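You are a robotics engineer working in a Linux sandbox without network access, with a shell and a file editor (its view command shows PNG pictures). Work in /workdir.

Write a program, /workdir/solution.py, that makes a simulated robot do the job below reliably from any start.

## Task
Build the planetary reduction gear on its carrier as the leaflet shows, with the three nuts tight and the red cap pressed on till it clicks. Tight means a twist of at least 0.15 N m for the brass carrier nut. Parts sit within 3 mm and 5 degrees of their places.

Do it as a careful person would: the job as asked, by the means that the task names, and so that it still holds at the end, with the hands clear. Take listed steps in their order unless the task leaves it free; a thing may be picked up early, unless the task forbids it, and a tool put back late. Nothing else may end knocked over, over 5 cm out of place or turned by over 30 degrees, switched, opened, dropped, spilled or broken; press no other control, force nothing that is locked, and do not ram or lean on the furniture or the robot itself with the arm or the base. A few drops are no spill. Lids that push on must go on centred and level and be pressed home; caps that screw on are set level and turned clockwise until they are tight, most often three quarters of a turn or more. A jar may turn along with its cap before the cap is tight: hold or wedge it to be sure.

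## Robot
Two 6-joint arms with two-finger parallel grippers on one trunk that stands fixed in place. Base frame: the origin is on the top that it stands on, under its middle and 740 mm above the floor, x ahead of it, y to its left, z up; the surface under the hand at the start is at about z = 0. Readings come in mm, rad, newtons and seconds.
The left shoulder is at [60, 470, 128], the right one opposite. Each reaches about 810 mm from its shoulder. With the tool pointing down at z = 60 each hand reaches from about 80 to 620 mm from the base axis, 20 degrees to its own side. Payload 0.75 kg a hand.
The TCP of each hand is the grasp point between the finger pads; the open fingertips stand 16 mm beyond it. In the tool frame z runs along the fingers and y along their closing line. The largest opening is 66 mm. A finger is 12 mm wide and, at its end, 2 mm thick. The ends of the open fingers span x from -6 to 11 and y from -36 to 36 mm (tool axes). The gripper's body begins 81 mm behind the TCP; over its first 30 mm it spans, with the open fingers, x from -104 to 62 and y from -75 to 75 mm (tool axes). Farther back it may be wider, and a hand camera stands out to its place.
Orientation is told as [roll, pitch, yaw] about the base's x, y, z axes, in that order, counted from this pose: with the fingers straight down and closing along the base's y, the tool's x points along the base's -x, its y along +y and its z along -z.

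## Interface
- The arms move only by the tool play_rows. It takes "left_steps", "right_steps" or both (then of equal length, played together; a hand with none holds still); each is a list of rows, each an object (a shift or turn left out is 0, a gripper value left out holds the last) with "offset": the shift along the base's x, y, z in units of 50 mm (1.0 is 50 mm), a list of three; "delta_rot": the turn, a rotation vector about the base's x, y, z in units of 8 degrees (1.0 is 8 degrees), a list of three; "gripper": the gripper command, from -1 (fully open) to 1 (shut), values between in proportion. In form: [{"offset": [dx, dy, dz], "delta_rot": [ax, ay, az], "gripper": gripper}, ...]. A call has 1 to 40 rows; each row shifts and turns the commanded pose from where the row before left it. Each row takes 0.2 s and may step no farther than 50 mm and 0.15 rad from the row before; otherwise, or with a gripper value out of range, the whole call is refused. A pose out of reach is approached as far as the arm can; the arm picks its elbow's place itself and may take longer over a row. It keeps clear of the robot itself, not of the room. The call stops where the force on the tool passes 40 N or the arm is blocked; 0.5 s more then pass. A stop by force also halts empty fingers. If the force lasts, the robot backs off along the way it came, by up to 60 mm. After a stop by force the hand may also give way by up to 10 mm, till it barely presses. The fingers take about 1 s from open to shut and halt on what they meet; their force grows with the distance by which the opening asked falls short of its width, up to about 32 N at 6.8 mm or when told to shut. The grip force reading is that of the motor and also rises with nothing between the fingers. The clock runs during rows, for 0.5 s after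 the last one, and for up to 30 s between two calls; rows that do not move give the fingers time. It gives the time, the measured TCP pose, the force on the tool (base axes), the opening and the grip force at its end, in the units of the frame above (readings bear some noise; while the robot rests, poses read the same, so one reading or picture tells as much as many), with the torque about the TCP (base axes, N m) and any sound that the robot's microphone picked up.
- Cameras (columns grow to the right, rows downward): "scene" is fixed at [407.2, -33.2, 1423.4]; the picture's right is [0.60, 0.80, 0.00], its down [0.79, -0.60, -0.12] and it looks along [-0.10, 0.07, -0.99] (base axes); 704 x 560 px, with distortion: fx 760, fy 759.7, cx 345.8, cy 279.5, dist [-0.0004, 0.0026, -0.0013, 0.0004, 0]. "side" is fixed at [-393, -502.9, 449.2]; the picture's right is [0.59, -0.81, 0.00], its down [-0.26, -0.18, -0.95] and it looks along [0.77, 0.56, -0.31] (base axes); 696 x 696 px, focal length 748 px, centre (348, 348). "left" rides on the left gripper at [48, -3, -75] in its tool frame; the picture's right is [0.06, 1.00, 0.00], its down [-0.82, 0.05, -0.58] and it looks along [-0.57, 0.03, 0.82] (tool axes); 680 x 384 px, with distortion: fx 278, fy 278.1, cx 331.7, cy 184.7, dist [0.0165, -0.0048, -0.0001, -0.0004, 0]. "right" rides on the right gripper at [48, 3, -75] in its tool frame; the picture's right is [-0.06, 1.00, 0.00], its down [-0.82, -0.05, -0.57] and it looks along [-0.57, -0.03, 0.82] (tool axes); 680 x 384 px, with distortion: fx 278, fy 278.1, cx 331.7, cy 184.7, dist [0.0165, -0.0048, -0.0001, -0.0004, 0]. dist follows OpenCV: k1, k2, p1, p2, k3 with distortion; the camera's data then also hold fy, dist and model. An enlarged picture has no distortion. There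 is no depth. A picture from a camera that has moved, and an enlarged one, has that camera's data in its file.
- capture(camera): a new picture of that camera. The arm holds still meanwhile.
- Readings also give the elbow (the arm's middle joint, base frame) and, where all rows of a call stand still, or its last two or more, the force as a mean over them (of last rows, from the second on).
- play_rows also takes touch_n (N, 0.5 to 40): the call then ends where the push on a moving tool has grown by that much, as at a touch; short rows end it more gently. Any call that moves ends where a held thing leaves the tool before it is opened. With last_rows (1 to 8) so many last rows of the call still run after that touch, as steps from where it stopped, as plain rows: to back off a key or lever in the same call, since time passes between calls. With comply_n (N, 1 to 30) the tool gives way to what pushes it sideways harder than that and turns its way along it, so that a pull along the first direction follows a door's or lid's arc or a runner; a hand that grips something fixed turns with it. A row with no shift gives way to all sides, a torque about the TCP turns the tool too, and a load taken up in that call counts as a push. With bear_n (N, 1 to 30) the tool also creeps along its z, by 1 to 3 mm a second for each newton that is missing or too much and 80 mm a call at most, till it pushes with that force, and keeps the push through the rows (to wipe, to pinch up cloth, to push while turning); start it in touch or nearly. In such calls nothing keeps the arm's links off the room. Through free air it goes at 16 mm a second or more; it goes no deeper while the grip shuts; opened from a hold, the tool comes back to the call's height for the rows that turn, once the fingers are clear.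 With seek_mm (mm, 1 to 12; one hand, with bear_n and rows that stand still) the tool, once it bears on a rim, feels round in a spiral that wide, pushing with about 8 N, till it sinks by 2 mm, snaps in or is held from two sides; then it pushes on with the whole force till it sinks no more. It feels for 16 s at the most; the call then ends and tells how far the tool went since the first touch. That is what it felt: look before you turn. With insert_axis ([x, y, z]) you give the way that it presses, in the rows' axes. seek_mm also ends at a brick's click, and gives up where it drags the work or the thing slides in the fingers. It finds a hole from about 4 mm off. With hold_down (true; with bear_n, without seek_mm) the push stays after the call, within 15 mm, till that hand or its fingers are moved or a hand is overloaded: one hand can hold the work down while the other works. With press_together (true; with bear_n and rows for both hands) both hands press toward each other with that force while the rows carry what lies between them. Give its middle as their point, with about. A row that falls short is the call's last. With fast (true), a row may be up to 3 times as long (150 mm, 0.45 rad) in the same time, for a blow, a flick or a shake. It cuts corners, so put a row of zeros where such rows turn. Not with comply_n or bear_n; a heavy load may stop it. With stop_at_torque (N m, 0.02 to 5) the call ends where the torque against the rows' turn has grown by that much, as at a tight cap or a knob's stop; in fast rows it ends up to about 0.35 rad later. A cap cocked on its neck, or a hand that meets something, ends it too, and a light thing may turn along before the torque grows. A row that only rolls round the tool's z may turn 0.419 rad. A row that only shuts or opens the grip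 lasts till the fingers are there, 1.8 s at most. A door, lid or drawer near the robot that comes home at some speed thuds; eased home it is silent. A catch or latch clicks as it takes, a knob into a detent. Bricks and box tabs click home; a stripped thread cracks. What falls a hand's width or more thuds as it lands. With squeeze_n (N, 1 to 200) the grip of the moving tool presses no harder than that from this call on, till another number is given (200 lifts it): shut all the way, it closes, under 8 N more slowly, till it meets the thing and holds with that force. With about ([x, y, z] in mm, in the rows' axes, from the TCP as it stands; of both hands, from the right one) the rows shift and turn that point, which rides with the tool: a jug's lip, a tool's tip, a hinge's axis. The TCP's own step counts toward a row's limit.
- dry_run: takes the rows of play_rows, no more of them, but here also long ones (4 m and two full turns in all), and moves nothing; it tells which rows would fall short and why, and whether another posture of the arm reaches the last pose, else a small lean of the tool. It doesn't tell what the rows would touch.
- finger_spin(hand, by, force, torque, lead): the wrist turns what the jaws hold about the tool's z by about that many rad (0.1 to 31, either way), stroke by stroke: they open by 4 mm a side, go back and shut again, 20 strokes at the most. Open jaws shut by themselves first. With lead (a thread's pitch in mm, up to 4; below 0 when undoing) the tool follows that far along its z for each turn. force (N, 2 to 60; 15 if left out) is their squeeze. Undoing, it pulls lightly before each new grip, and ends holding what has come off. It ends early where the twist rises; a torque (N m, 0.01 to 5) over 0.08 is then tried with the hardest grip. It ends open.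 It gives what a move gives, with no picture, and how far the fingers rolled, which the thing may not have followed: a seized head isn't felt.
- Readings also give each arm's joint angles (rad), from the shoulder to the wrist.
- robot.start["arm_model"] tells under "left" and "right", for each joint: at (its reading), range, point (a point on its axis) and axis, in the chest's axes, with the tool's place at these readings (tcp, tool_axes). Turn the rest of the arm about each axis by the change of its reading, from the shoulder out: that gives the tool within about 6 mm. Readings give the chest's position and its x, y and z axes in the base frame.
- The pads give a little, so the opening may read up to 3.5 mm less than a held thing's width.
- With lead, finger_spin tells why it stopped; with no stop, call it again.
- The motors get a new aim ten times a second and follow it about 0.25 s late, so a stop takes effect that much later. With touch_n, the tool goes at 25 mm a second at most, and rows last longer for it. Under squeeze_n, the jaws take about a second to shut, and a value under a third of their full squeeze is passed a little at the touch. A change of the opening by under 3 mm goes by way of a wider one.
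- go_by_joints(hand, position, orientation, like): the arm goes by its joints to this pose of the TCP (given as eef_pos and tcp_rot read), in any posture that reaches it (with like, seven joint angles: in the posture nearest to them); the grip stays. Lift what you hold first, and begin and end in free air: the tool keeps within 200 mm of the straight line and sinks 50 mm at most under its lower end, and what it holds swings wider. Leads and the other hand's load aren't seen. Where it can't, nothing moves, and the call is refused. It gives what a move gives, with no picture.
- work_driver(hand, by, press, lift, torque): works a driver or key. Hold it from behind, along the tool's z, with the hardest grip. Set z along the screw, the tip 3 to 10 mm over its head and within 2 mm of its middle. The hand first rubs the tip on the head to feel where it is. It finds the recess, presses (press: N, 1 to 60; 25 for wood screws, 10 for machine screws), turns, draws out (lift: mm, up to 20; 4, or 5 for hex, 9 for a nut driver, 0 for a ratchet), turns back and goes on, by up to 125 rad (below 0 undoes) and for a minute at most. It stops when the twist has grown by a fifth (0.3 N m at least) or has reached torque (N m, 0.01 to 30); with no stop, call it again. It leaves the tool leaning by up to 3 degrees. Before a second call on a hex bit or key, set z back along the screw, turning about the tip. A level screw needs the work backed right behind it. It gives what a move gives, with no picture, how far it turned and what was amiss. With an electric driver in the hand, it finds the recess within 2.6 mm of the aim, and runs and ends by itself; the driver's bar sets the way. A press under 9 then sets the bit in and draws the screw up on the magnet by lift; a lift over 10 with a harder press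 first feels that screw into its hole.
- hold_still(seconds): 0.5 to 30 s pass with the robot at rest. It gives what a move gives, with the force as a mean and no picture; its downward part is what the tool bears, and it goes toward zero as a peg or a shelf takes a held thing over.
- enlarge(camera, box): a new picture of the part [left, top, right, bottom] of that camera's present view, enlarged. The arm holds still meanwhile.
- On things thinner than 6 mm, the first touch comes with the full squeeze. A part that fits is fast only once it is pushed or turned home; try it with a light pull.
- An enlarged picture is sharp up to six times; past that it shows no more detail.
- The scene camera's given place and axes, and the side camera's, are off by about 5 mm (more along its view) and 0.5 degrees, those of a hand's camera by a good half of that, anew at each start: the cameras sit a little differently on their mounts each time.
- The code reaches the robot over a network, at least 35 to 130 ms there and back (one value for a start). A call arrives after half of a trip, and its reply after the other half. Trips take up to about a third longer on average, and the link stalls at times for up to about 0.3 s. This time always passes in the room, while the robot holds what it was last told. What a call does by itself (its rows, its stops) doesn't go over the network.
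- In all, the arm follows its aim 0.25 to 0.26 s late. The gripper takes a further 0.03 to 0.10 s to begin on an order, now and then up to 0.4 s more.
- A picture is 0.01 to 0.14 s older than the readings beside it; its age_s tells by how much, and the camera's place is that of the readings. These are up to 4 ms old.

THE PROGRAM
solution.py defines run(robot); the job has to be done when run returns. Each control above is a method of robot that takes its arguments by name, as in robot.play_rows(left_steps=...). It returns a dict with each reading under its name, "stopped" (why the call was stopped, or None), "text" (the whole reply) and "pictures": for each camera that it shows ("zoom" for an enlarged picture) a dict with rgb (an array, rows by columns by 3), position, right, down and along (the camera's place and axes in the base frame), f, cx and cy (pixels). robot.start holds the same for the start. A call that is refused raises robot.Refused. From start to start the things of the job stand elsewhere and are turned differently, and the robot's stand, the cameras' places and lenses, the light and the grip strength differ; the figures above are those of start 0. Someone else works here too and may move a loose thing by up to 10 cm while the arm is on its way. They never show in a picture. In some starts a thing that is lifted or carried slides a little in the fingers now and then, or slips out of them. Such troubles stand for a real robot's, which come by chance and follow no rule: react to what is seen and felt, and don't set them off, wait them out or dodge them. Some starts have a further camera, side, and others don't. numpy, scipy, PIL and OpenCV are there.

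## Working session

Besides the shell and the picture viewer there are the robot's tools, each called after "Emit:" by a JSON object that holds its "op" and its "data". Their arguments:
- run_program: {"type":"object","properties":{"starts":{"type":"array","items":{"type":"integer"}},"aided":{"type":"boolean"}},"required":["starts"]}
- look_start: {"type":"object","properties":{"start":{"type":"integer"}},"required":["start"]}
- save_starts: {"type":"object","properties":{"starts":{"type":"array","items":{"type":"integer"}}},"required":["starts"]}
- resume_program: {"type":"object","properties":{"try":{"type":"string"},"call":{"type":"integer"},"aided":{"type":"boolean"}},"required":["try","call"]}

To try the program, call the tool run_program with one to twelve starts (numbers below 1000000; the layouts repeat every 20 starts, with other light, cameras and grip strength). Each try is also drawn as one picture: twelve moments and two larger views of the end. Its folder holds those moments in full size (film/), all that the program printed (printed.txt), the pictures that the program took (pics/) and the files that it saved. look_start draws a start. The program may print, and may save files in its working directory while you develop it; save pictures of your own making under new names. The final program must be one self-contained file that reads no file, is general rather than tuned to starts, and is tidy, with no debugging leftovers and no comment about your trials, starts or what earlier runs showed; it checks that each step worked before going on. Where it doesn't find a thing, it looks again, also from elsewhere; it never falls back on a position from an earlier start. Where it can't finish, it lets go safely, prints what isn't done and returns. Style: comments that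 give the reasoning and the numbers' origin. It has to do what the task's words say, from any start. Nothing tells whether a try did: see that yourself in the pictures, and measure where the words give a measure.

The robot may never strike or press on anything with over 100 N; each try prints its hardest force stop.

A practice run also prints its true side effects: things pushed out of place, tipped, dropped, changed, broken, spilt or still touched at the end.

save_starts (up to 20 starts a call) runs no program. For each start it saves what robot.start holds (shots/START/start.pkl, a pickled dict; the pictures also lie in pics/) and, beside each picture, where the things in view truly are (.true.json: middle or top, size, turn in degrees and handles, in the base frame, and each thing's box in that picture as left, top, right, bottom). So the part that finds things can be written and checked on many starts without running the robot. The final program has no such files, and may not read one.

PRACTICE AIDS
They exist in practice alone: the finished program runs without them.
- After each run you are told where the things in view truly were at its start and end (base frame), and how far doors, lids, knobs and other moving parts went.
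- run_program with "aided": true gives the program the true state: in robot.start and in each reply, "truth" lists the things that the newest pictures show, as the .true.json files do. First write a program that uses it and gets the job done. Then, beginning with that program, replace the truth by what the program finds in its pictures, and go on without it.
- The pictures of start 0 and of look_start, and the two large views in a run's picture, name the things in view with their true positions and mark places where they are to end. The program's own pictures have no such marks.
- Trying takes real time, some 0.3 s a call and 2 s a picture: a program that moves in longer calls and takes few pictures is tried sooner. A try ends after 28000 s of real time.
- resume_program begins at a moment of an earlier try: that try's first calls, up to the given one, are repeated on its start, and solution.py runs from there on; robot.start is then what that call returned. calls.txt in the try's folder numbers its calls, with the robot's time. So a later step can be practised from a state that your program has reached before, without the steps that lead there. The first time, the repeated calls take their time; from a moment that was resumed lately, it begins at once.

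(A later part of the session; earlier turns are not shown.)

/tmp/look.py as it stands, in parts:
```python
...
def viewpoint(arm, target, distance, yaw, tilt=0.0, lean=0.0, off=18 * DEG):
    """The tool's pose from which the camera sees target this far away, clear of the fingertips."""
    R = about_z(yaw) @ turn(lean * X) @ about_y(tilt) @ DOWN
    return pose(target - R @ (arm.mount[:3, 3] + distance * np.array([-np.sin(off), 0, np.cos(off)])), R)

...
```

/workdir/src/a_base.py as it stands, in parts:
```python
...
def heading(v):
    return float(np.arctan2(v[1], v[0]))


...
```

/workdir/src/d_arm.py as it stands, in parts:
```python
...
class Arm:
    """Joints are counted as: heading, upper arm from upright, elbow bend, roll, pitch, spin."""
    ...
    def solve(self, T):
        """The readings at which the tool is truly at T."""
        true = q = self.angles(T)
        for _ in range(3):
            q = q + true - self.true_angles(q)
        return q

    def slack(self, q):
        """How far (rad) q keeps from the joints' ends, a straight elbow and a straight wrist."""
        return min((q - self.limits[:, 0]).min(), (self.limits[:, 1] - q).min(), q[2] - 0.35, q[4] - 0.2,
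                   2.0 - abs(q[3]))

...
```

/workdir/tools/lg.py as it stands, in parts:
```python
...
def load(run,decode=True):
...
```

```bash
cd /workdir && cat src/b_vision.py
```

```text
# --------------------------------------------------------------------------------------------
# Seeing: edge models of known things are fitted to the sharp edges of a picture. Bare metal
# mirrors whatever is round it, so its outline is trusted and its shade is not.
# --------------------------------------------------------------------------------------------

class Shape:
    """The edges that a thing shows, and the upright cylinders with which it hides others."""

    def __init__(self):
        self.points, self.along, self.length = np.zeros((0, 3)), np.zeros((0, 3)), np.zeros(0)
        self.faces = np.zeros((0, 2, 3))  # an edge shows only if one of its two faces does
        self.rods, self.solids = [], []

    def _add(self, points, along, length, faces=None):
        self.points = np.vstack([self.points, points])
        self.along = np.vstack([self.along, along])
        self.length = np.r_[self.length, np.full(len(points), length)]
        self.faces = np.vstack([self.faces, np.zeros((len(points), 2, 3)) if faces is None else faces])
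        return self

    def ring(self, r, z, at=(0, 0), weight=1.0, slopes=None):
        """slopes: how far the normals of its two faces lean outward from straight up."""
        n = 32 if r < 8 else 48 if r < 25 else 128
        a = (np.arange(n) + 0.5) * 2 * np.pi / n
        out = np.c_[np.cos(a), np.sin(a), np.zeros(n)]
        faces = None if slopes is None else np.stack([out * np.sin(s) + Z * np.cos(s) for s in slopes], 1)
        return self._add(r * out + (at[0], at[1], z), np.cross(Z, out), weight * 2 * np.pi * r / n, faces)

    def tube(self, r, z0, z1, bevel, at=(0, 0), bore=0.0, bore_bevel=0.0, foot=True):
        """A turned body with bevelled edges; r may be 0 for a bore alone."""
        for radius, cut, way in ((r, bevel, 1), (bore, bore_bevel, -1)):
            if radius:
                lean = way * np.pi / 4
                self.ring(radius - way * cut, z1, at, slopes=(0, lean))
                self.ring(radius, z1 - cut, at, slopes=(lean, 2 * lean))
                if foot:
                    self.ring(radius, z0 + cut, at, slopes=(2 * lean, 3 * lean))
                    self.ring(radius - way * cut, z0, at, slopes=(3 * lean, 4 * lean))
        if r:
            self.rod(r, z0 + bevel * foot, z1 - bevel, at)
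            self.solid(r, z0 + bevel * foot, z1 - bevel, at, [(at[0], at[1], bore)] if bore else [])
        return self

    def line(self, a, b, n=6, faces=None, weight=1.0):
        a, b = np.array(a, float), np.array(b, float)
        return self._add(a + np.outer((np.arange(n) + 0.5) / n, b - a), np.tile(unit(b - a), (n, 1)),
                         weight * np.linalg.norm(b - a) / n, None if faces is None else np.tile(faces, (n, 1, 1)))

    def block(self, corners, z0, z1, n=6, weight=1.0):
        """A prism on corners that run anticlockwise."""
        corners = [np.array([x, y, 0.0]) for x, y, *_ in corners]
        walls = [unit(np.cross(b - a, Z)) for a, b in zip(corners, corners[1:] + corners[:1])]
        for k, (a, b) in enumerate(zip(corners, corners[1:] + corners[:1])):
            self.line(a + z1 * Z, b + z1 * Z, n, (walls[k], Z), weight)
            self.line(a + z0 * Z, b + z0 * Z, n, (walls[k], walls[k]), weight / 2)
            self.line(a + z0 * Z, a + z1 * Z, 8, (walls[k - 1], walls[k]), weight / 2)
        return self

    def teeth(self, count, z, flank, face=1):
        """A gear's face; flank lists (radius, half thickness) from a tooth's root to its tip."""
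        side = [(r, math.asin(half / r)) for r, half in flank]
        tooth = [(r, -a) for r, a in side] + side[::-1]
        corners = [polar(r, a + 2 * np.pi * k / count, z) for k in range(count) for r, a in tooth]
        for a, b in zip(corners, corners[1:] + corners[:1]):
            self.line(a, b, 1, (face * Z, face * Z))
        return self

    def rod(self, r, z0, z1, at=(0, 0)):
        """The two sides of a cylinder's outline, which depend on where it is seen from."""
        self.rods.append((at[0], at[1], r, z0, z1))
        return self

    def solid(self, r, z0, z1, at=(0, 0), holes=()):
        self.solids.append((at[0], at[1], r, z0, z1, holes))
        return self

    def hides(self, points, eye):
        """Which points are hidden from the eye (both in this shape's axes)."""
        ray = eye - points
        rise = np.where(np.abs(ray[:, 2]) < 1e-6, 1e-6, ray[:, 2])
        flat = np.maximum((ray[:, :2] ** 2).sum(1), 1e-9)
        hidden = np.zeros(len(points), bool)
        skin = 0.06  # an edge must not be hidden by the face that it lies on
        for x, y, r, z0, z1, holes in self.solids:
            ta, tb = (z0 + skin - points[:, 2]) / rise, (z1 - skin - points[:, 2]) / rise
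            t0, t1 = np.maximum(np.minimum(ta, tb), 0), np.minimum(np.maximum(ta, tb), 1)
            off = points[:, :2] - (x, y)
            t = np.clip(-(off * ray[:, :2]).sum(1) / flat, t0, np.maximum(t0, t1))
            hit = (t1 > t0) & (((off + t[:, None] * ray[:, :2]) ** 2).sum(1) < (r - skin) ** 2)
            for hx, hy, hr in holes:
                off = points[:, :2] - (hx, hy)
                ends = [((off + s[:, None] * ray[:, :2]) ** 2).sum(1) for s in (t0, t1)]
                hit &= np.maximum(*ends) > (hr + skin) ** 2
            hidden |= hit
        return hidden

    def edges(self, eye):
        """Points, directions and lengths of the edges seen from the eye."""
        facing = (np.einsum('ifk,ik->if', self.faces, eye - self.points) >= 0).any(1)
        points, along, length = [self.points[facing]], [self.along[facing]], [self.length[facing]]
        for x, y, r, z0, z1 in self.rods:
            off = eye[:2] - (x, y)
            if np.hypot(*off) > r:
                n = 6 if z1 - z0 < 8 else 16
                z = z0 + (np.arange(n) + 0.5) * (z1 - z0) / n
                for side in (-1, 1):
                    foot = polar(r, heading(off) + side * np.arccos(r / np.hypot(*off))) + (x, y, 0)
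                    points.append(foot + np.outer(z, Z))
                    along.append(np.tile(Z, (n, 1)))
                    length.append(np.full(n, (z1 - z0) / n))
        points, along, length = np.vstack(points), np.vstack(along), np.concatenate(length)
        seen = ~self.hides(points, eye)
        return points[seen], along[seen], length[seen]


def camera_pose(picture):
    axes = np.array([picture['right'], picture['down'], picture['along']], float).T
    return pose(picture['position'], Rotation.from_matrix(axes).as_matrix())


class View:
    """A picture without distortion, with the strength and direction of its edges."""
    BINS = 8

    def __init__(self, picture, T=None):
        self.rgb, self.T = picture['rgb'], T  # T: where the camera truly is
        self.f, self.centre = float(picture['f']), np.array([picture['cx'], picture['cy']], float)
        if 'dist' in picture:
            K = np.array([[self.f, 0, self.centre[0]], [0, picture['fy'], self.centre[1]], [0, 0, 1]])
            pinhole = np.array([[self.f, 0, self.centre[0]], [0, self.f, self.centre[1]], [0, 0, 1]])
            maps = cv2.initUndistortRectifyMap(K, np.asarray(picture['dist'], float), None, pinhole,
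                                               self.rgb.shape[1::-1], cv2.CV_32FC1)
            self.rgb = cv2.remap(self.rgb, *maps, cv2.INTER_LINEAR, borderMode=cv2.BORDER_REPLICATE)
        self.size = np.array(self.rgb.shape[1::-1])
        self.blind = np.zeros(self.rgb.shape[:2], np.uint8)  # where the fingers are
        self.hiders = []                                     # (shape, pose in the camera's axes)
        # The root evens out the grain between dark and bright places.
        smooth = cv2.GaussianBlur(np.sqrt(self.rgb.astype(np.float32) + 8), (0, 0), 0.8)
        gx, gy = (cv2.Scharr(smooth, cv2.CV_32F, *d, scale=1 / 32) for d in ((1, 0), (0, 1)))
        self.tensor = np.dstack([(gx * gx).sum(2), (gx * gy).sum(2), (gy * gy).sum(2)])
        self.floor = 14 * float(np.median((self.tensor[::4, ::4, 0] + self.tensor[::4, ::4, 2]))) + 0.004
        self._maps = {}

    def project(self, points):
        return self.centre + self.f * points[..., :2] / np.maximum(points[..., 2:], 1e-3)

    def ray(self, pixel):
        return np.r_[(np.asarray(pixel, float) - self.centre) / self.f, 1.0]

    def outline(self, shape, T, others=()):
        """The edges of shape at T (camera's axes) that this picture should show."""
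        eye = inv(T)[:3, 3]
        points, along, length = shape.edges(eye)
        P, D = apply(T, points), along @ T[:3, :3].T
        uv = self.project(P)
        keep = (P[:, 2] > 20) & (uv > 3).all(1) & (uv < self.size - 4).all(1)
        keep[keep] = self.blind[uv[keep, 1].astype(int), uv[keep, 0].astype(int)] == 0
        for other, where in (*self.hiders, *others):
            if other is not shape and keep.any():
                back = inv(where)
                keep[keep] = ~other.hides(apply(back, P[keep]), back[:3, 3])
        points, P, D, uv, length = points[keep], P[keep], D[keep], uv[keep], length[keep]
        tangent = self.f * (D[:, :2] - P[:, :2] * D[:, 2:] / P[:, 2:]) / P[:, 2:]
        scale = np.maximum(np.linalg.norm(tangent, axis=1), 1e-6)
        normal = np.c_[-tangent[:, 1], tangent[:, 0]] / scale[:, None]
        return points, P, uv, normal, length * scale

    def crossings(self, uv, normal, reach):
        """Along each normal: where edges of that direction cross it, and how clear each is."""
        s = np.arange(-np.ceil(reach) - 1, np.ceil(reach) + 1.1, 1.0, dtype=np.float32)
        at = (uv[:, None, :] + s[None, :, None] * normal[:, None, :]).astype(np.float32)
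        t = cv2.remap(self.tensor, at[..., 0], at[..., 1], cv2.INTER_LINEAR)
        nx, ny = normal[:, :1], normal[:, 1:]
        power = np.maximum(t[..., 0] * nx * nx + 2 * t[..., 1] * nx * ny + t[..., 2] * ny * ny, 0)
        g = np.sqrt(power)
        before, mid, after = g[:, :-2], g[:, 1:-1], g[:, 2:]
        peak = (mid >= before) & (mid > after)
        shift = 0.5 * (before - after) / np.minimum(before - 2 * mid + after, -1e-9)
        square = (power / (t[..., 0] + t[..., 2] + 1e-9))[:, 1:-1] ** 4
        clear = np.where(peak, square * mid ** 2 / (mid ** 2 + self.floor), 0)
        return s[1:-1] + np.where(peak, shift, 0), clear

    def direction_maps(self, slack):
        """Per direction: how clear an edge of that direction lies within slack pixels."""
        if slack not in self._maps:
            a, b, c = cv2.split(self.tensor)
            power = a + c
            g = np.sqrt(power)
            sharp = np.clip(3 * (g - cv2.blur(g, (7, 7))) / (g + 1e-6), 0, 1)  # not soft shadows
            clear = sharp * power / (power + self.floor)
            cos2, sin2 = (a - c) / (power + 1e-9), 2 * b / (power + 1e-9)
            kernel = np.ones((2 * slack + 1,) * 2, np.uint8)
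            maps = []
            for k in range(self.BINS):
                angle = 2 * np.pi * k / self.BINS
                fits = np.clip((cos2 * np.float32(np.cos(angle)) + sin2 * np.float32(np.sin(angle)) - 0.6) / 0.3, 0, 1)
                maps.append(cv2.blur(cv2.dilate(clear * fits, kernel), (3, 3)))
            self._maps[slack] = np.array(maps)
        return self._maps[slack]

    def slide(self, shape, T, reach, slack=2, others=(), most=160):
        """Slides the outline over the picture: the scores and the shifts (pixels) that gave them."""
        _, _, uv, normal, length = self.outline(shape, T, others)
        if len(uv) < 8:
            return np.zeros(1), np.zeros((1, 2))
        marks = np.searchsorted(np.cumsum(length), (np.arange(most) + 0.5) * length.sum() / most)
        uv, normal = uv[marks], normal[marks]
        k = np.round(np.arctan2(normal[:, 1], normal[:, 0]) * self.BINS / np.pi).astype(int) % self.BINS
        steps = np.arange(-(reach // slack), reach // slack + 1, dtype=int) * slack
        u = np.clip(np.round(uv[:, :1]).astype(int) + steps, 0, self.size[0] - 1)
        v = np.clip(np.round(uv[:, 1:]).astype(int) + steps, 0, self.size[1] - 1)
        score = self.direction_maps(slack)[k[:, None, None], v[:, :, None], u[:, None, :]].mean(0)
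        return score.ravel(), np.dstack(np.meshgrid(steps, steps)).reshape(-1, 2)

    def fit(self, shape, T, spread, reach=8.0, others=(), expected=None, noise=0.7):
        """Moves T till the outline lies on the picture's edges.

        spread says how far (three mm, three rad, in the shape's axes) T may be from expected. The
        pull of each edge fades with its distance, over a range that narrows from reach to a pixel.
        """
        expected = T if expected is None else expected
        belief = np.diag(1 / np.asarray(spread, float) ** 2)
        found = Fit(T, 0.0, 0.0, np.linalg.inv(belief))
        ranges = [reach]
        while ranges[-1] > 1.0:
            ranges.append(max(ranges[-1] / 2, 1.0))
        for width in ranges + [1.0]:
            points, P, uv, normal, length = self.outline(shape, T, others)
            if len(uv) < 8:
                return found
            offsets, clear = self.crossings(uv, normal, 2.5 * width)
            push = self.f * np.c_[normal, -(normal * P[:, :2]).sum(1) / P[:, 2]] / P[:, 2:] @ T[:3, :3]
            J = np.c_[push, np.cross(points, push)]
            count = length / 12  # errors along an edge are alike over about 12 pixels
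            strayed, step = step_between(expected, T), np.zeros(6)
            for _ in range(4):
                pull = clear * np.exp(-0.5 * ((offsets - (J @ step)[:, None]) / width) ** 2)
                total = pull.sum(1)
                target = (pull * offsets).sum(1) / (total + 1e-9)
                weight = count * total / (total + 0.25) / max(noise, 0.5 * width) ** 2
                information = J.T @ (weight[:, None] * J) + belief
                step = np.linalg.solve(information, J.T @ (weight * target) - belief @ strayed)
            T = nudged(T, step)
        match = (clear * np.exp(-0.5 * ((offsets - (J @ step)[:, None]) / 1.2) ** 2)).max(1)
        return Fit(T, float(match @ length / length.sum()), float(length.sum()), np.linalg.inv(information))


class Fit:
    """A fitted pose, the share of the outline that was found, its length (pixels) and the pose's covariance."""

    def __init__(self, T, score, length, covariance):
        self.T, self.score, self.length, self.covariance = T, score, length, covariance
```

```bash
cd /workdir && cat src/d_arm.py src/dev.py
```

```text
# --------------------------------------------------------------------------------------------
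# An arm: its true pose from its readings, and moves that allow for its soft, sticky joints
# --------------------------------------------------------------------------------------------

DOWN = np.diag([-1.0, 1.0, -1.0])  # the tool's axes at roll = pitch = yaw = 0
TIP = np.array([3.4, 0.0, 16.0])   # the middle between the fingertips, in the tool's axes
WIDEST = 66.0


class Arm:
    """Joints are counted as: heading, upper arm from upright, elbow bend, roll, pitch, spin."""

    def __init__(self, robot, side):
        self.robot, self.side = robot, side
        start = robot.start
        model = start['arm_model'][side]
        shoulder, elbow, wrist = np.array(model['point'])[[1, 3, 5]]
        self.shoulder = shoulder + start['chest position']
        self.lengths = np.linalg.norm([elbow - shoulder, wrist - elbow, model['tcp'] - wrist], axis=1)
        crook = math.acos(unit(elbow - shoulder)[2]) - model['at'][1]  # the upper arm isn't straight
        self.limits = np.array(model['range'])[[0, 1, 3, 4, 5, 6]] + np.outer([0, crook, -crook, 0, 0, 0], [1, 1])
        self.take_in(start)
        self.drawn_mount = inv(self.frames(self.q)[0]) @ camera_pose(start['pictures'][side])
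        self.errors = np.zeros(15)  # six joint zeros, the give of three joints, the camera's seat
        # Command less reading, per joint (mrad): friction, friction under load, sag, a constant.
        # These are typical values; the arm learns its own as it moves. The first six numbers of
        # the doubt are for the commanded pose itself, which the robot doesn't tell.
        self.lag = np.array([[4.7, 1, 5, 2.5, 1.5, 5.5], [0, 12, 1.5, 0, 1, 0], [0, -16, -12, -8, -4, 0], [0] * 6]) / 1000
        self.doubt = np.diag(np.r_[np.zeros(6), np.repeat([1.5, 2.5, 7, 2], 6) / 1000] ** 2)
        self.lose_aim()
        self.opening = self.width

    def frames(self, q):
        """The tool's pose, and each joint's axis and a point on it."""
        waist = about_z(q[0])
        upper = waist @ about_y(q[1])
        fore = upper @ about_y(q[2])
        rolled = fore @ about_z(q[3])
        tool = rolled @ about_y(q[4]) @ about_z(q[5])
        elbow = self.shoulder + self.lengths[0] * upper[:, 2]
        wrist = elbow + self.lengths[1] * fore[:, 2]
        return (pose(wrist + self.lengths[2] * tool[:, 2], tool),
                np.array([Z, waist[:, 1], waist[:, 1], fore[:, 2], rolled[:, 1], tool[:, 2]]),
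                np.array([self.shoulder, self.shoulder, elbow, wrist, wrist, wrist]))

    def angles(self, T):
        """The joints, elbow up, that put the tool at T or stretch toward it."""
        a, b, c = self.lengths
        x, y, z = T[:3, 3] - c * T[:3, 2] - self.shoulder
        out = math.hypot(x, y)
        bend = math.acos(min(1.0, max(-1.0, (out * out + z * z - a * a - b * b) / (2 * a * b))))
        upper = math.atan2(out, z) - math.atan2(b * math.sin(bend), a + b * math.cos(bend))
        W = (about_z(math.atan2(y, x)) @ about_y(upper + bend)).T @ T[:3, :3]
        return np.array([math.atan2(y, x), upper, bend, math.atan2(W[1, 2], W[0, 2]),
                         math.acos(min(1.0, max(-1.0, W[2, 2]))), math.atan2(W[2, 1], -W[2, 0])])

    def weights(self, q):
        """The arm's own weight on each joint, as a share of about the most that it gets."""
        fore = math.sin(q[1] + q[2])
        hand = fore * math.cos(q[4]) + math.cos(q[1] + q[2]) * math.sin(q[4]) * math.cos(q[3])
        return np.array([0, 0.55 * math.sin(q[1]) + 0.55 * fore + 0.15 * hand, fore + 0.3 * hand,
                         -fore * math.sin(q[4]) * math.sin(q[3]),
                         math.cos(q[1] + q[2]) * math.sin(q[4]) + fore * math.cos(q[4]) * math.cos(q[3]), 0])

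    def true_angles(self, q):
        give = np.zeros(6)
        give[[1, 2, 4]] = self.errors[6:9]
        return q + self.errors[:6] + give * self.weights(q)

    def tool(self, q=None):
        """Where the tool truly is."""
        return self.frames(self.true_angles(self.q if q is None else q))[0]

    def solve(self, T):
        """The readings at which the tool is truly at T."""
        true = q = self.angles(T)
        for _ in range(3):
            q = q + true - self.true_angles(q)
        return q

    def slack(self, q):
        """How far (rad) q keeps from the joints' ends, a straight elbow and a straight wrist."""
        return min((q - self.limits[:, 0]).min(), (self.limits[:, 1] - q).min(), q[2] - 0.35, q[4] - 0.2,
                   2.0 - abs(q[3]))

    @property
    def mount(self):
        return nudged(self.drawn_mount, self.errors[9:])

    def take_in(self, reply):
        self.reply = reply
        R = Rotation.from_euler('xyz', reply[self.side + '_tcp_rot']).as_matrix() @ DOWN
        self.q = self.angles(pose(reply[self.side + '_eef_pos'], R))
        self.width = reply[self.side + '_grip_width']
        self.force = np.array(reply.get(self.side + '_mean force', reply[self.side + '_contact_force']))

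    def rates(self, q):
        """How the tool moves, in its own axes, with each joint."""
        T, axes, points = self.frames(q)
        return np.vstack([(np.cross(axes, T[:3, 3] - points) @ T[:3, :3]).T, (axes @ T[:3, :3]).T])

    def causes(self, q, lean):
        weights = self.weights(q)
        return np.array([lean, lean * np.abs(weights), weights, np.ones(6)])

    def command(self, q, lean):
        return q + (self.lag * self.causes(q, lean)).sum(0)

    def learn(self, slid):
        """A Kalman step from the joints that slid to rest in free air."""
        T = self.frames(self.aim)[0]
        joints = np.linalg.inv(self.rates(self.aim))
        joints[:, :3] = joints[:, :3] @ T[:3, :3].T
        H = np.hstack([-joints] + [np.diag(row) for row in self.causes(self.q, self.lean)])[slid]
        # The motors' aim wanders by some mrad in the tool's turn, far less in its place.
        noise = (joints * np.repeat([0.3, 0.0035], 3) ** 2) @ joints.T + 0.0012 ** 2 * np.eye(6)
        self.unsure(0.15, 0.0005)
        gain = self.doubt @ H.T @ np.linalg.inv(H @ self.doubt @ H.T + noise[np.ix_(slid, slid)])
        change = gain @ (self.aim - self.command(self.q, self.lean))[slid]
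        self.doubt -= gain @ H @ self.doubt
        self.lag += change[6:].reshape(4, 6)
        self.aim = self.angles(pose(T[:3, 3] + change[:3], T[:3, :3] @ turn(change[3:6])))

    def unsure(self, shift, angle):
        self.doubt[:6, :6] += np.diag(np.repeat([shift, angle], 3) ** 2)

    def lose_aim(self):
        """The robot has set its command by itself, to about where the arm is."""
        self.lean = np.zeros(6)
        self.aim = self.command(self.q, self.lean)
        self.unsure(8, 0.02)

    def send(self, aims, opening=None, **options):
        """Plays joint commands as rows; tells why the robot stopped, if it did."""
        rows, ends = [], []
        last = self.frames(self.aim)[0]
        for aim in aims:
            T = self.frames(aim)[0]
            shift, spin = T[:3, 3] - last[:3, 3], turn_vector(T[:3, :3] @ last[:3, :3].T)
            parts = int(max(np.linalg.norm(shift) / 49, np.linalg.norm(spin) / 0.148)) + 1
            rows += [{'offset': list(shift / parts / 50), 'delta_rot': list(spin / parts / (8 * DEG))}] * parts
            ends += [aim] * parts
            last = T
        if opening is not None:
            self.opening = opening
            rows[0] = dict(rows[0], gripper=float(np.clip(1 - 2 * opening / WIDEST, -1, 1)))
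        for first in range(0, len(rows), 40):
            self.take_in(self.robot.play_rows(**{self.side + '_steps': rows[first:first + 40]}, **options))
            if self.reply['stopped']:
                self.lose_aim()
                return self.reply['stopped']
        self.aim = ends[-1]
        return None

    def leg(self, start, end, straight, speed):
        """Joint readings, one a row, that ease from start to end; speed is in mm a row."""
        A, B = self.tool(start), self.tool(end)
        step = step_between(A, B)
        turned = max(np.linalg.norm(step[3:]), np.abs(end - start).max())
        rows = max(np.linalg.norm(step[:3]) / speed, turned / min(0.135, speed / 200))
        pace = np.minimum(np.arange(1, int(rows) + 4), 3.0)
        pace = np.minimum(pace, pace[::-1] - 0.5)
        shares = np.cumsum(pace) / pace.sum()
        if straight:
            return [self.solve(nudged(A, share * step)) for share in shares[:-1]] + [end]
        return [start + share * (end - start) for share in shares]

    def follow(self, path, free=True, **options):
        """Leads each joint by its friction in the way that it has to go."""
        aims, last, run = [], self.q, np.zeros(6)
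        for q in path:
            step = q - last
            lean = np.where(np.abs(step) > 1e-5, np.sign(step), self.lean)
            run = np.where(lean == self.lean, run, 0) + np.abs(step)
            self.lean, last = lean, q
            aims.append(self.command(q, lean))
        stopped = self.send(aims + aims[-1:], **options)
        if free and not stopped:
            self.learn(run > 0.01)
        return stopped

    def move(self, T, speed=30.0, straight=True, **options):
        return self.follow(self.leg(self.q, self.solve(T), straight, speed), **options)

    def grip(self, opening, **options):
        self.send([self.aim], opening, **options)


# ---- development only ----
import pickle as _pk, time as _tm
class _Rec:
    """Wraps the robot and records every call, with pictures."""
    def __init__(s, robot):
        s._r = robot; s.start = robot.start; s.Refused = robot.Refused; s.n = 0; s.tag = ''
        s.f = open('log.pkl', 'wb'); s._put('start', {}, robot.start)
    def _put(s, name, kw, r):
        d = {a: b for a, b in r.items() if a != 'pictures'}
        d['pictures'] = {c: {a: (b if a != 'rgb' else cv2.imencode('.jpg', b[..., ::-1], [cv2.IMWRITE_JPEG_QUALITY, 97, cv2.IMWRITE_JPEG_SAMPLING_FACTOR, cv2.IMWRITE_JPEG_SAMPLING_FACTOR_444])[1]) for a, b in p.items()} for c, p in r.get('pictures', {}).items()}
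        _pk.dump({'n': s.n, 'call': name, 'kw': kw, 'r': d, 'tag': s.tag, 'wall': _tm.time(), 'cpu': _tm.process_time()}, s.f); s.f.flush()
    def __getattr__(s, name):
        fn = getattr(s._r, name)
        def call(**kw):
            r = fn(**kw); s.n += 1; s._put(name, kw, r); return r
        return call
```

```bash
cd /workdir && cat /tmp/shapes.py /tmp/look.py /tmp/exp.py
```

```text
def carrier_shape():
    s = Shape().ring(65.74, 0).ring(65.74, -13.56, weight=0.3).solid(65.74, -13.56, 0)
    s.tube(6.93, 0, 48.33, 1.13, foot=False)
    for k in range(3):
        s.ring(6.58, 0, polar(40.5, k * 120 * DEG))
        at = polar(40.5, (60 + k * 120) * DEG)
        s.rod(7.45, 0, 19.57, at).ring(7.45, 19.57, at).solid(7.45, 0, 19.57, at)
        s.rod(3.94, 19.57, 41.47, at).ring(3.02, 42.39, at).solid(3.94, 19.57, 41.47, at)
    corners = [(1, 1), (-1, 1), (-1, -1), (1, -1)]
    for (a, b), (c, d) in zip(corners, corners[1:] + corners[:1]):
        s.line((59.66 * a, 59.66 * b, -19.68), (59.66 * c, 59.66 * d, -19.68), 40)
        s.ring(4.64, -19.68, (52.11 * a, 52.11 * b))
    return s
CARRIER = carrier_shape()
CARRIER_TOP = 42.0

def finger_shape(opening):
    s = Shape()
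    for side in (-1, 1):
        y = opening / 2 - 0.12
        outer, near, far = np.array([(8.4, y + 1.49, 16), (8.34, y, 16), (-1.68, y, 16)]) * (1, side, 1)
        s.line(outer, near, 3).line(near, far, 14)
        s.line(outer, outer + 25 * np.array([0.189, 0.479 * side, -1]), 30)
        s.line(far, far + 25 * np.array([-0.352, 0.096 * side, -1]), 30)
    return s

def finger_body(opening, heights):
    """Corners of both fingers at these heights over their tips: [finger, height, corner]."""
    s = np.asarray(heights, float)
    xs, ys = (-1.7 - 0.352 * s, 8.4 + 0.189 * s), (0.096 * s, 1.5 + 0.479 * np.minimum(s, 55))
    one = np.stack([np.c_[x, opening / 2 + y, 16 - s] for x in xs for y in ys], 1)
    return np.array([one, one * (1, -1, 1)])
def look(arm, centre=None, size=None):
    """The hand camera's picture, enlarged round centre so that it shows size (mm) across."""
    T = arm.tool() @ arm.mount
    lens = arm.robot.start['pictures'][arm.side]
    if centre is None:
        reply = arm.robot.capture(camera=arm.side)
    else:
        frame = np.array(lens['rgb'].shape[1::-1], float)
        P = apply(inv(T), centre)
        half = frame / 2 * np.clip(lens['f'] * size * np.linalg.norm(P) / P[2] ** 2 / frame[1], 1 / 6, 0.99)
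        middle = np.clip(np.array([lens['cx'], lens['cy']]) + lens['f'] * P[:2] / P[2], half, frame - half)
        reply = arm.robot.enlarge(camera=arm.side, box=[float(v) for v in (*(middle - half), *(middle + half))])
    view = View(next(iter(reply['pictures'].values())), T)
    mask_fingers(view, arm.mount, arm.width)
    return view

def mask_fingers(view, mount, opening):
    for finger in finger_body(opening, [0, 55, 75]):
        hull = cv2.convexHull(view.project(apply(inv(mount), finger.reshape(-1, 3))).astype(np.int32))
        cv2.fillConvexPoly(view.blind, hull, 1)
        cv2.polylines(view.blind, [hull], True, 1, int(view.f / 100) + 5)

def viewpoint(arm, target, distance, yaw, tilt=0.0, lean=0.0, off=18 * DEG):
    """The tool's pose from which the camera sees target this far away, clear of the fingertips."""
    R = about_z(yaw) @ turn(lean * X) @ about_y(tilt) @ DOWN
    return pose(target - R @ (arm.mount[:3, 3] + distance * np.array([-np.sin(off), 0, np.cos(off)])), R)

def shifted(view, T, pixels):
    T = T.copy()
    T[:2, 3] += pixels * T[2, 3] / view.f
    return T

LOOSE = [10, 10, 10, 0.1, 0.1, 0.1]
PRIOR = np.r_[[0.05] * 6, [0.002] * 3, [2.5] * 3, [0.005] * 3]

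def calibrate(arms, sightings, carrier):
    """Least squares over both arms' errors and the carrier's pose, which is level at a known height."""
    for _ in range(6):
        level = pose((*carrier[:2, 3], CARRIER_TOP), about_z(heading(carrier[:, 0])))
        x = np.r_[arms[0].errors, arms[1].errors, step_between(level, carrier)]
        A = np.diag(1 / np.r_[PRIOR, PRIOR, 100, 100, 0.1, 0.0003, 0.0003, 0.3] ** 2)
        b = -A @ x
        misses = []
        for arm, q, fit in sightings:
            H, first = np.zeros((6, 36)), 15 * arms.index(arm)
            seen = arm.mount @ fit.T
            H[:, first + 9:first + 15] = carried(fit.T)
            noise = fit.covariance + np.diag(np.repeat([0.1, 0.0003], 3) ** 2)
            if q is None:
                miss = step_between(np.eye(4), seen)
            else:
                joints = carried(seen) @ arm.rates(arm.true_angles(q))
                H[:, first:first + 6] = joints
                H[:, first + 6:first + 9] = (joints * arm.weights(q))[:, [1, 2, 4]]
                H[:, 30:] = -np.eye(6)
                noise = noise + carried(seen) @ np.diag(np.repeat([0.15, 0.001], 3) ** 2) @ carried(seen).T
                miss = step_between(carrier, arm.tool(q) @ seen)
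            weight = np.linalg.inv(noise)
            misses.append((miss, miss @ weight @ miss))
            weight /= 1 + (miss @ weight @ miss / 30 if _ > 2 else 0)
            A += H.T @ weight @ H
            b -= H.T @ weight @ miss
        change = np.linalg.solve(A, b)
        arms[0].errors, arms[1].errors, carrier = x[:15] + change[:15], x[15:30] + change[15:30], nudged(carrier, change[30:])
    return carrier, misses

def find_fingers(arm, view):
    view.blind[:] = 0
    shape, T = finger_shape(arm.width), inv(arm.mount)
    scores, shifts = view.slide(shape, T, int(view.f * 0.07), 1 + int(view.f / 500))
    return view.fit(shape, shifted(view, T, shifts[scores.argmax()]), [4, 4, 4, 0.01, 0.01, 0.01], 6)

def find_carrier(view, guess, reach):
    tries = []
    yaws, heights = ((0, -0.06, 0.06, -0.12, 0.12), (0, -15, 15)) if reach > 20 else ((0,), (0,))
    for yaw in yaws:
        for height in heights:
            T = inv(view.T) @ guess @ pose(height * Z, about_z(yaw))
            scores, shifts = view.slide(CARRIER, T, int(reach * view.f / T[2, 3]), 3)
            tries.append((scores.max(), shifted(view, T, shifts[scores.argmax()])))
    tries.sort(key=lambda t: -t[0])
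    best = max((view.fit(CARRIER, T, LOOSE, 8) for _, T in tries[:4]), key=lambda fit: fit.score)
    return view.fit(CARRIER, best.T, LOOSE, 3)
def run(robot):
    import pickle
    np.set_printoptions(precision=2,suppress=True,linewidth=200)
    robot=_Rec(robot); arms=L,R=[Arm(robot,s) for s in('left','right')]; S=[]; meta=[]
    carrier=pose([275,100,42]); out=open('out.txt','w')
    def shot(a,c,size,tag):
        robot.tag=tag; v=look(a,c,size); meta.append((tag,a.side,a.q.copy(),a.width)); return v
    def go(a,T):
        q=a.solve(T)
        if a.slack(q)<0 or T[2,3]<85: print('no',T[:3,3],q,file=out); return False
        a.move(T,45,False); print('move err',a.tool()[:3,3]-T[:3,3],file=out); return True
    def bearing(a,p): return heading(np.array(p)-a.shoulder)
    for a,sg in((R,-1),(L,1)):
        go(a,pose([300,380*sg,260],about_z(-.4*sg)@about_y(.5)@DOWN))
        for w in(66,20):
            a.grip(w); v=shot(a,apply(a.tool(),TIP),w*.56+22,'fingers'); f=find_fingers(a,v); S.append((a,None,f)); print('finger',f.score,file=out)
            carrier,m=calibrate(arms,S,carrier)
        a.grip(66)
    plans={L:[(330,0,.3,0),(220,-1.2,.1,0),(230,1.2,.1,0),(300,0,-.35,0),(260,-2.2,-.1,0),(280,.3,.2,.45),(280,-.3,.2,-.45),(200,0,0,0)],
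           R:[(360,0,-.2,0),(280,0,-.3,0),(420,.3,-.6,0),(400,-.5,-.6,.2),(330,.8,-.3,-.4),(330,-.8,-.3,.4),(480,0,-.7,0)]}
    for a in arms:
        first=True
        for d,yaw,tilt,lean in plans[a]:
            c=carrier[:3,3]
            if not go(a,viewpoint(a,c,d,bearing(a,c)+yaw,tilt,lean)): continue
            v=shot(a,c,290 if first else 175,'carrier'); f=find_carrier(v,carrier,75 if first else 15); first=False
            print(a.side,round(f.score,2),step_between(carrier,v.T@f.T)*[1,1,1,57,57,57],file=out)
            if f.score>.3: S.append((a,a.q.copy(),f)); carrier,m=calibrate(arms,S,carrier)
        go(a,pose([300,380*(1 if a is L else -1),260],about_z(-.4 if a is L else .4)@DOWN))
    for a in arms: print(a.side,a.errors[:9]/DEG,a.errors[9:12],a.errors[12:]/DEG)
    print(carrier[:3,3],heading(carrier[:,0])/DEG,np.array([x[1] for x in m]))
    for x in m: print(x[0]*[1,1,1,57,57,57],file=out)
    pickle.dump(([(a.side,q,f.T,f.covariance,f.score) for a,q,f in S],[a.errors for a in arms],carrier),open('cal.pkl','wb'))
    for a,items in((L,[('planet',[239,198,20],60),('sun',[420,125,30],70),('thrust',[420,35,23],55),('cage',[288,310,20],40),('annulus',[401,236,22],150),('lean',[163,310,15],70),('board',[180,450,12],200),('board',[480,450,12],200),('cleats',[250,75,20],230)]),
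                   (R,[('cover',[403,-85,28],125),('washer',[295,-113,23],45),('socket',[227,-113,20],45),('pin',[362,-235,30],55),('cap',[420,-255,20],70),('nut',[150,-230,10],100),('nut2',[480,-280,10],90),('board',[180,-280,12],200),('board',[480,-280,12],200)])):
        for name,p,size in items:
            p=np.array(p,float)
            for yaw,tilt in([(0,.25),(1.2,-.3),(-1.2,-.3)] if name not in('board','cleats','lean') else [(0,.1)]):
                if go(a,viewpoint(a,p,300 if size>170 else 220 if size>100 else 175,bearing(a,p)+yaw,tilt)): shot(a,p,size,name)
        go(a,pose([300,380*(1 if a is L else -1),260],about_z(-.4 if a is L else .4)@DOWN))
    pickle.dump(meta,open('meta.pkl','wb'))
```

```bash
cd /workdir && mkdir -p exp && cp /tmp/shapes.py /tmp/look.py /tmp/exp.py exp/ && sed -i 's/plans={L:\[(330,0,.3,0)/plans={L:[(330,0,-.12,0)/; s/(280,.3,.2,.45),(280,-.3,.2,-.45)/(280,.3,-.15,.45),(280,-.3,-.15,-.45)/; s/(\[(0,.25),(1.2,-.3),(-1.2,-.3)\]/([(0,0),(1.2,-.3),(-1.2,-.3)]/; s/else \[(0,.1)\]/else [(0,-.2)]/' exp/exp.py && cat src/a_base.py src/b_vision.py exp/shapes.py src/d_arm.py exp/look.py exp/exp.py src/dev.py > solution.py && cat > /tmp/chk.py <<'E'
import pickle
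exec(open('/workdir/solution.py').read())
class Rb: pass
r=Rb(); r.start=pickle.load(open('/workdir/shots/4/start.pkl','rb'))
L,R=Arm(r,'left'),Arm(r,'right')
def bearing(a,p): return heading(np.array(p)-a.shoulder)
c=np.array([262,81,42.])
for d,yaw,tilt,lean in [(330,0,-.12,0),(220,-1.2,.1,0),(230,1.2,.1,0),(300,0,-.35,0),(260,-2.2,-.1,0),(280,.3,-.15,.45),(280,-.3,-.15,-.45),(200,0,0,0)]:
    T=viewpoint(L,c,d,bearing(L,c)+yaw,tilt,lean); print(T[:3,3].round(),L.slack(L.solve(T)))
E
python /tmp/chk.py
```

```text
[226. 155. 272.] 0.6205111822714404
[268.  85. 177.] 0.6602992977832596
[253.  82. 186.] 0.6367879597208472
[211. 183. 223.] 0.9548232836216273
[310.  72. 209.] 0.43566922091678917
[160.  74. 207.] 0.49941119680658663
[330. 161. 205.] 0.49834107623536905
[257.  94. 156.] 0.7935901365161906
```

Emit:
{"op": "run_program", "data": {"starts": [4,24,44,64]}}

```text
start 4: the program ran to its end; ended at 257 s after 130 calls; force stops 0; side effects: none; picture: runs/008_start4/film.png
truly, at the start (base frame, mm): planet pin middle [362.0, -235.0, 30.0], turned -45.0 degrees; brass planet washer middle [295.0, -55.0, 23.0], turned -90.0 degrees; needle roller cage middle [288.0, 310.0, 20.0], turned 88.0 degrees; planet gear middle [158.0, 215.0, 14.0], turned -123.0 degrees; planet pin middle [355.0, -270.0, 30.0], turned 84.0 degrees; brass planet washer middle [295.0, -113.0, 23.0], turned -90.0 degrees; needle roller cage middle [328.0, 388.0, 20.0], turned 63.0 degrees; planet gear middle [163.0, 310.0, 15.0], turned 110.0 degrees; planet pin middle [512.0, -171.0, 18.0], turned 167.0 degrees; brass planet washer middle [295.0, -171.0, 23.0], turned -90.0 degrees; needle roller cage middle [403.0, 345.0, 20.0], turned 33.0 degrees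; planet gear middle [239.0, 198.0, 20.0], turned -20.0 degrees; copper thrust ring middle [420.0, 35.0, 23.0], turned -90.0 degrees; sun gear middle [420.0, 125.0, 29.0], turned -90.0 degrees; annulus gear middle [401.0, 236.0, 22.0], turned 96.0 degrees; carrier cover middle [403.0, -85.0, 30.0], turned -90.0 degrees
truly, at the end (base frame, mm): planet pin middle [362.0, -235.0, 30.0], turned -45.0 degrees; brass planet washer middle [295.0, -55.0, 23.0], turned -90.0 degrees; needle roller cage middle [288.0, 310.0, 20.0], turned 89.0 degrees; planet gear middle [158.0, 215.0, 14.0], turned -123.0 degrees; planet pin middle [355.0, -270.0, 30.0], turned 84.0 degrees; brass planet washer middle [295.0, -113.0, 23.0], turned -90.0 degrees; needle roller cage middle [328.0, 388.0, 20.0], turned 63.0 degrees; planet gear middle [163.0, 310.0, 15.0], turned 110.0 degrees; planet pin middle [512.0, -171.0, 18.0], turned 167.0 degrees; brass planet washer middle [295.0, -171.0, 23.0], turned -90.0 degrees; needle roller cage middle [403.0, 345.0, 20.0], turned 33.0 degrees; planet gear middle [239.0, 198.0, 20.0], turned -20.0 degrees; copper thrust ring middle [420.0, 35.0, 23.0], turned -90.0 degrees; sun gear middle [378.0, 140.0, 29.0], turned -92.0 degrees; annulus gear middle [401.0, 236.0, 22.0], turned 96.0 degrees; carrier cover middle [403.0, -85.0, 30.0], turned -90.0 degrees
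left [-1.41  0.3  -0.63  1.78 -0.18  3.72 -0.03  0.01  0.02] [-0.51 -1.19 -0.79] [-0.1   0.02 -0.24]
right [-0.83  0.04 -0.11  0.46  2.84  1.57  0.   -0.02 -0.09] [ 1.12 -0.75 -0.49] [-0.05  0.29 -0.17]
[258.01  77.93  42.  ] -0.5703073732480223 [ 2.75  9.25  3.5  13.27  2.42  3.44  5.61  2.57  5.36  8.64 12.97  1.25  2.2   6.05  3.98  3.95  3.86  2.99 11.27]

start 24: the program ran to its end; ended at 262 s after 130 calls; force stops 0; side effects: none; picture: runs/008_start24/film.png
truly, at the start (base frame, mm): planet pin middle [362.0, -235.0, 30.0], turned -45.0 degrees; brass planet washer middle [295.0, -55.0, 23.0], turned -90.0 degrees; needle roller cage middle [288.0, 310.0, 20.0], turned 89.0 degrees; planet gear middle [157.0, 215.0, 14.0], turned -123.0 degrees; planet pin middle [355.0, -270.0, 30.0], turned 84.0 degrees; brass planet washer middle [295.0, -113.0, 23.0], turned -90.0 degrees; needle roller cage middle [328.0, 388.0, 20.0], turned 63.0 degrees; planet gear middle [163.0, 310.0, 15.0], turned 110.0 degrees; planet pin middle [512.0, -171.0, 18.0], turned 167.0 degrees; brass planet washer middle [295.0, -171.0, 23.0], turned -90.0 degrees; needle roller cage middle [403.0, 345.0, 20.0], turned 33.0 degrees; planet gear middle [239.0, 198.0, 20.0], turned -20.0 degrees; copper thrust ring middle [420.0, 35.0, 23.0], turned -90.0 degrees; sun gear middle [420.0, 125.0, 29.0], turned -90.0 degrees; annulus gear middle [401.0, 236.0, 22.0], turned 96.0 degrees; carrier cover middle [403.0, -85.0, 30.0], turned -90.0 degrees
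truly, at the end (base frame, mm): planet pin middle [362.0, -235.0, 30.0], turned -45.0 degrees; brass planet washer middle [295.0, -55.0, 23.0], turned -90.0 degrees; needle roller cage middle [288.0, 310.0, 20.0], turned 89.0 degrees; planet gear middle [157.0, 215.0, 14.0], turned -123.0 degrees; planet pin middle [355.0, -270.0, 30.0], turned 84.0 degrees; brass planet washer middle [295.0, -113.0, 23.0], turned -90.0 degrees; needle roller cage middle [328.0, 388.0, 20.0], turned 63.0 degrees; planet gear middle [163.0, 310.0, 15.0], turned 110.0 degrees; planet pin middle [512.0, -171.0, 18.0], turned 167.0 degrees; brass planet washer middle [295.0, -171.0, 23.0], turned -90.0 degrees; needle roller cage middle [403.0, 345.0, 20.0], turned 33.0 degrees; planet gear middle [239.0, 198.0, 20.0], turned -20.0 degrees; copper thrust ring middle [420.0, 35.0, 23.0], turned -90.0 degrees; sun gear middle [420.0, 125.0, 29.0], turned -90.0 degrees; annulus gear middle [401.0, 236.0, 22.0], turned 96.0 degrees; carrier cover middle [403.0, -85.0, 30.0], turned -90.0 degrees
left [-1.39  0.23 -0.63  1.84 -0.15  3.73  0.01  0.02  0.05] [-2.5  -1.16  2.92] [-0.07  0.1   0.16]
right [-0.81  0.08 -0.11  0.4   2.79  1.65 -0.01 -0.03 -0.1 ] [-2.06  1.69  2.21] [-0.15  0.08 -0.  ]
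[258.18  78.28  42.  ] -0.5909863104921492 [ 2.74  6.29  2.26 10.78  3.88  4.13  2.63  2.55  3.57 10.79 11.01  2.91  2.89  1.68  3.21  3.2   5.01  1.73  5.53]

start 44: the program ran to its end; ended at 260 s after 130 calls; force stops 0; side effects: none; picture: runs/008_start44/film.png
truly, at the start (base frame, mm): planet pin middle [362.0, -235.0, 30.0], turned -45.0 degrees; brass planet washer middle [295.0, -55.0, 23.0], turned -90.0 degrees; needle roller cage middle [288.0, 310.0, 20.0], turned 89.0 degrees; planet gear middle [157.0, 215.0, 14.0], turned -123.0 degrees; planet pin middle [355.0, -270.0, 30.0], turned 84.0 degrees; brass planet washer middle [295.0, -113.0, 23.0], turned -90.0 degrees; needle roller cage middle [328.0, 388.0, 20.0], turned 63.0 degrees; planet gear middle [163.0, 310.0, 15.0], turned 110.0 degrees; planet pin middle [512.0, -171.0, 18.0], turned 167.0 degrees; brass planet washer middle [295.0, -171.0, 23.0], turned -90.0 degrees; needle roller cage middle [403.0, 345.0, 20.0], turned 33.0 degrees; planet gear middle [239.0, 198.0, 20.0], turned -20.0 degrees; copper thrust ring middle [420.0, 35.0, 23.0], turned -90.0 degrees; sun gear middle [420.0, 125.0, 29.0], turned -90.0 degrees; annulus gear middle [401.0, 236.0, 22.0], turned 96.0 degrees; carrier cover middle [403.0, -85.0, 30.0], turned -90.0 degrees
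truly, at the end (base frame, mm): planet pin middle [362.0, -235.0, 30.0], turned -45.0 degrees; brass planet washer middle [295.0, -55.0, 23.0], turned -90.0 degrees; needle roller cage middle [288.0, 310.0, 20.0], turned 89.0 degrees; planet gear middle [157.0, 215.0, 14.0], turned -123.0 degrees; planet pin middle [355.0, -270.0, 30.0], turned 84.0 degrees; brass planet washer middle [295.0, -113.0, 23.0], turned -90.0 degrees; needle roller cage middle [328.0, 388.0, 20.0], turned 63.0 degrees; planet gear middle [163.0, 310.0, 15.0], turned 110.0 degrees; planet pin middle [512.0, -171.0, 18.0], turned 167.0 degrees; brass planet washer middle [295.0, -171.0, 23.0], turned -90.0 degrees; needle roller cage middle [403.0, 345.0, 20.0], turned 33.0 degrees; planet gear middle [239.0, 198.0, 20.0], turned -20.0 degrees; copper thrust ring middle [420.0, 35.0, 23.0], turned -90.0 degrees; sun gear middle [420.0, 125.0, 29.0], turned -90.0 degrees; annulus gear middle [401.0, 236.0, 22.0], turned 96.0 degrees; carrier cover middle [403.0, -85.0, 30.0], turned -90.0 degrees
left [-1.35  0.3  -0.71  1.79 -0.12  3.78  0.01  0.03  0.11] [-1.55  3.    2.36] [ 0.26  0.24 -0.08]
right [-0.87  0.02 -0.06  0.43  2.81  1.6   0.   -0.05 -0.12] [ 0.88  0.08 -1.01] [ 0.16 -0.06 -0.07]
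[258.48  78.1   42.  ] -0.5790905875622083 [ 2.29 11.21  2.02  5.33  1.25  4.75  7.71  5.53  2.29 13.17  8.67  1.13  1.19  2.39  5.53  2.37  7.24  2.86 13.42]

start 64: the program ran to its end; ended at 258 s after 130 calls; force stops 0; side effects: none; picture: runs/008_start64/film.png
truly, at the start (base frame, mm): planet pin middle [362.0, -235.0, 30.0], turned -45.0 degrees; brass planet washer middle [295.0, -55.0, 23.0], turned -90.0 degrees; needle roller cage middle [288.0, 310.0, 20.0], turned 89.0 degrees; planet gear middle [157.0, 215.0, 14.0], turned -123.0 degrees; planet pin middle [355.0, -270.0, 30.0], turned 84.0 degrees; brass planet washer middle [295.0, -113.0, 23.0], turned -90.0 degrees; needle roller cage middle [328.0, 388.0, 20.0], turned 63.0 degrees; planet gear middle [163.0, 310.0, 15.0], turned 110.0 degrees; planet pin middle [512.0, -171.0, 18.0], turned 167.0 degrees; brass planet washer middle [295.0, -171.0, 23.0], turned -90.0 degrees; needle roller cage middle [403.0, 345.0, 20.0], turned 33.0 degrees; planet gear middle [239.0, 198.0, 20.0], turned -20.0 degrees; copper thrust ring middle [420.0, 35.0, 23.0], turned -90.0 degrees; sun gear middle [420.0, 125.0, 29.0], turned -90.0 degrees; annulus gear middle [401.0, 236.0, 22.0], turned 96.0 degrees; carrier cover middle [403.0, -85.0, 30.0], turned -90.0 degrees
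truly, at the end (base frame, mm): planet pin middle [362.0, -235.0, 30.0], turned -45.0 degrees; brass planet washer middle [295.0, -55.0, 23.0], turned -90.0 degrees; needle roller cage middle [288.0, 310.0, 20.0], turned 89.0 degrees; planet gear middle [157.0, 215.0, 14.0], turned -123.0 degrees; planet pin middle [355.0, -270.0, 30.0], turned 84.0 degrees; brass planet washer middle [295.0, -113.0, 23.0], turned -90.0 degrees; needle roller cage middle [328.0, 388.0, 20.0], turned 63.0 degrees; planet gear middle [163.0, 310.0, 15.0], turned 110.0 degrees; planet pin middle [512.0, -171.0, 18.0], turned 167.0 degrees; brass planet washer middle [295.0, -171.0, 23.0], turned -90.0 degrees; needle roller cage middle [403.0, 345.0, 20.0], turned 33.0 degrees; planet gear middle [239.0, 198.0, 20.0], turned -20.0 degrees; copper thrust ring middle [420.0, 35.0, 23.0], turned -90.0 degrees; sun gear middle [372.0, 133.0, 29.0], turned -90.0 degrees; annulus gear middle [401.0, 236.0, 22.0], turned 96.0 degrees; carrier cover middle [403.0, -85.0, 30.0], turned -90.0 degrees
left [-1.44  0.32 -0.7   1.8  -0.15  3.75 -0.02  0.03  0.1 ] [ 0.07  2.01 -0.36] [0.02 0.22 0.16]
right [-0.81 -0.07  0.08  0.43  2.71  1.66 -0.   -0.04 -0.11] [-0.2   0.59  1.88] [-0.07  0.25  0.36]
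[257.97  77.86  41.99] -0.5869427341628011 [ 1.35  8.46  3.77 11.64  6.29  7.74  4.52  2.71  1.76 15.58 10.37  2.76  3.12  4.6   4.2   2.92  5.8   2.15 16.61]
```

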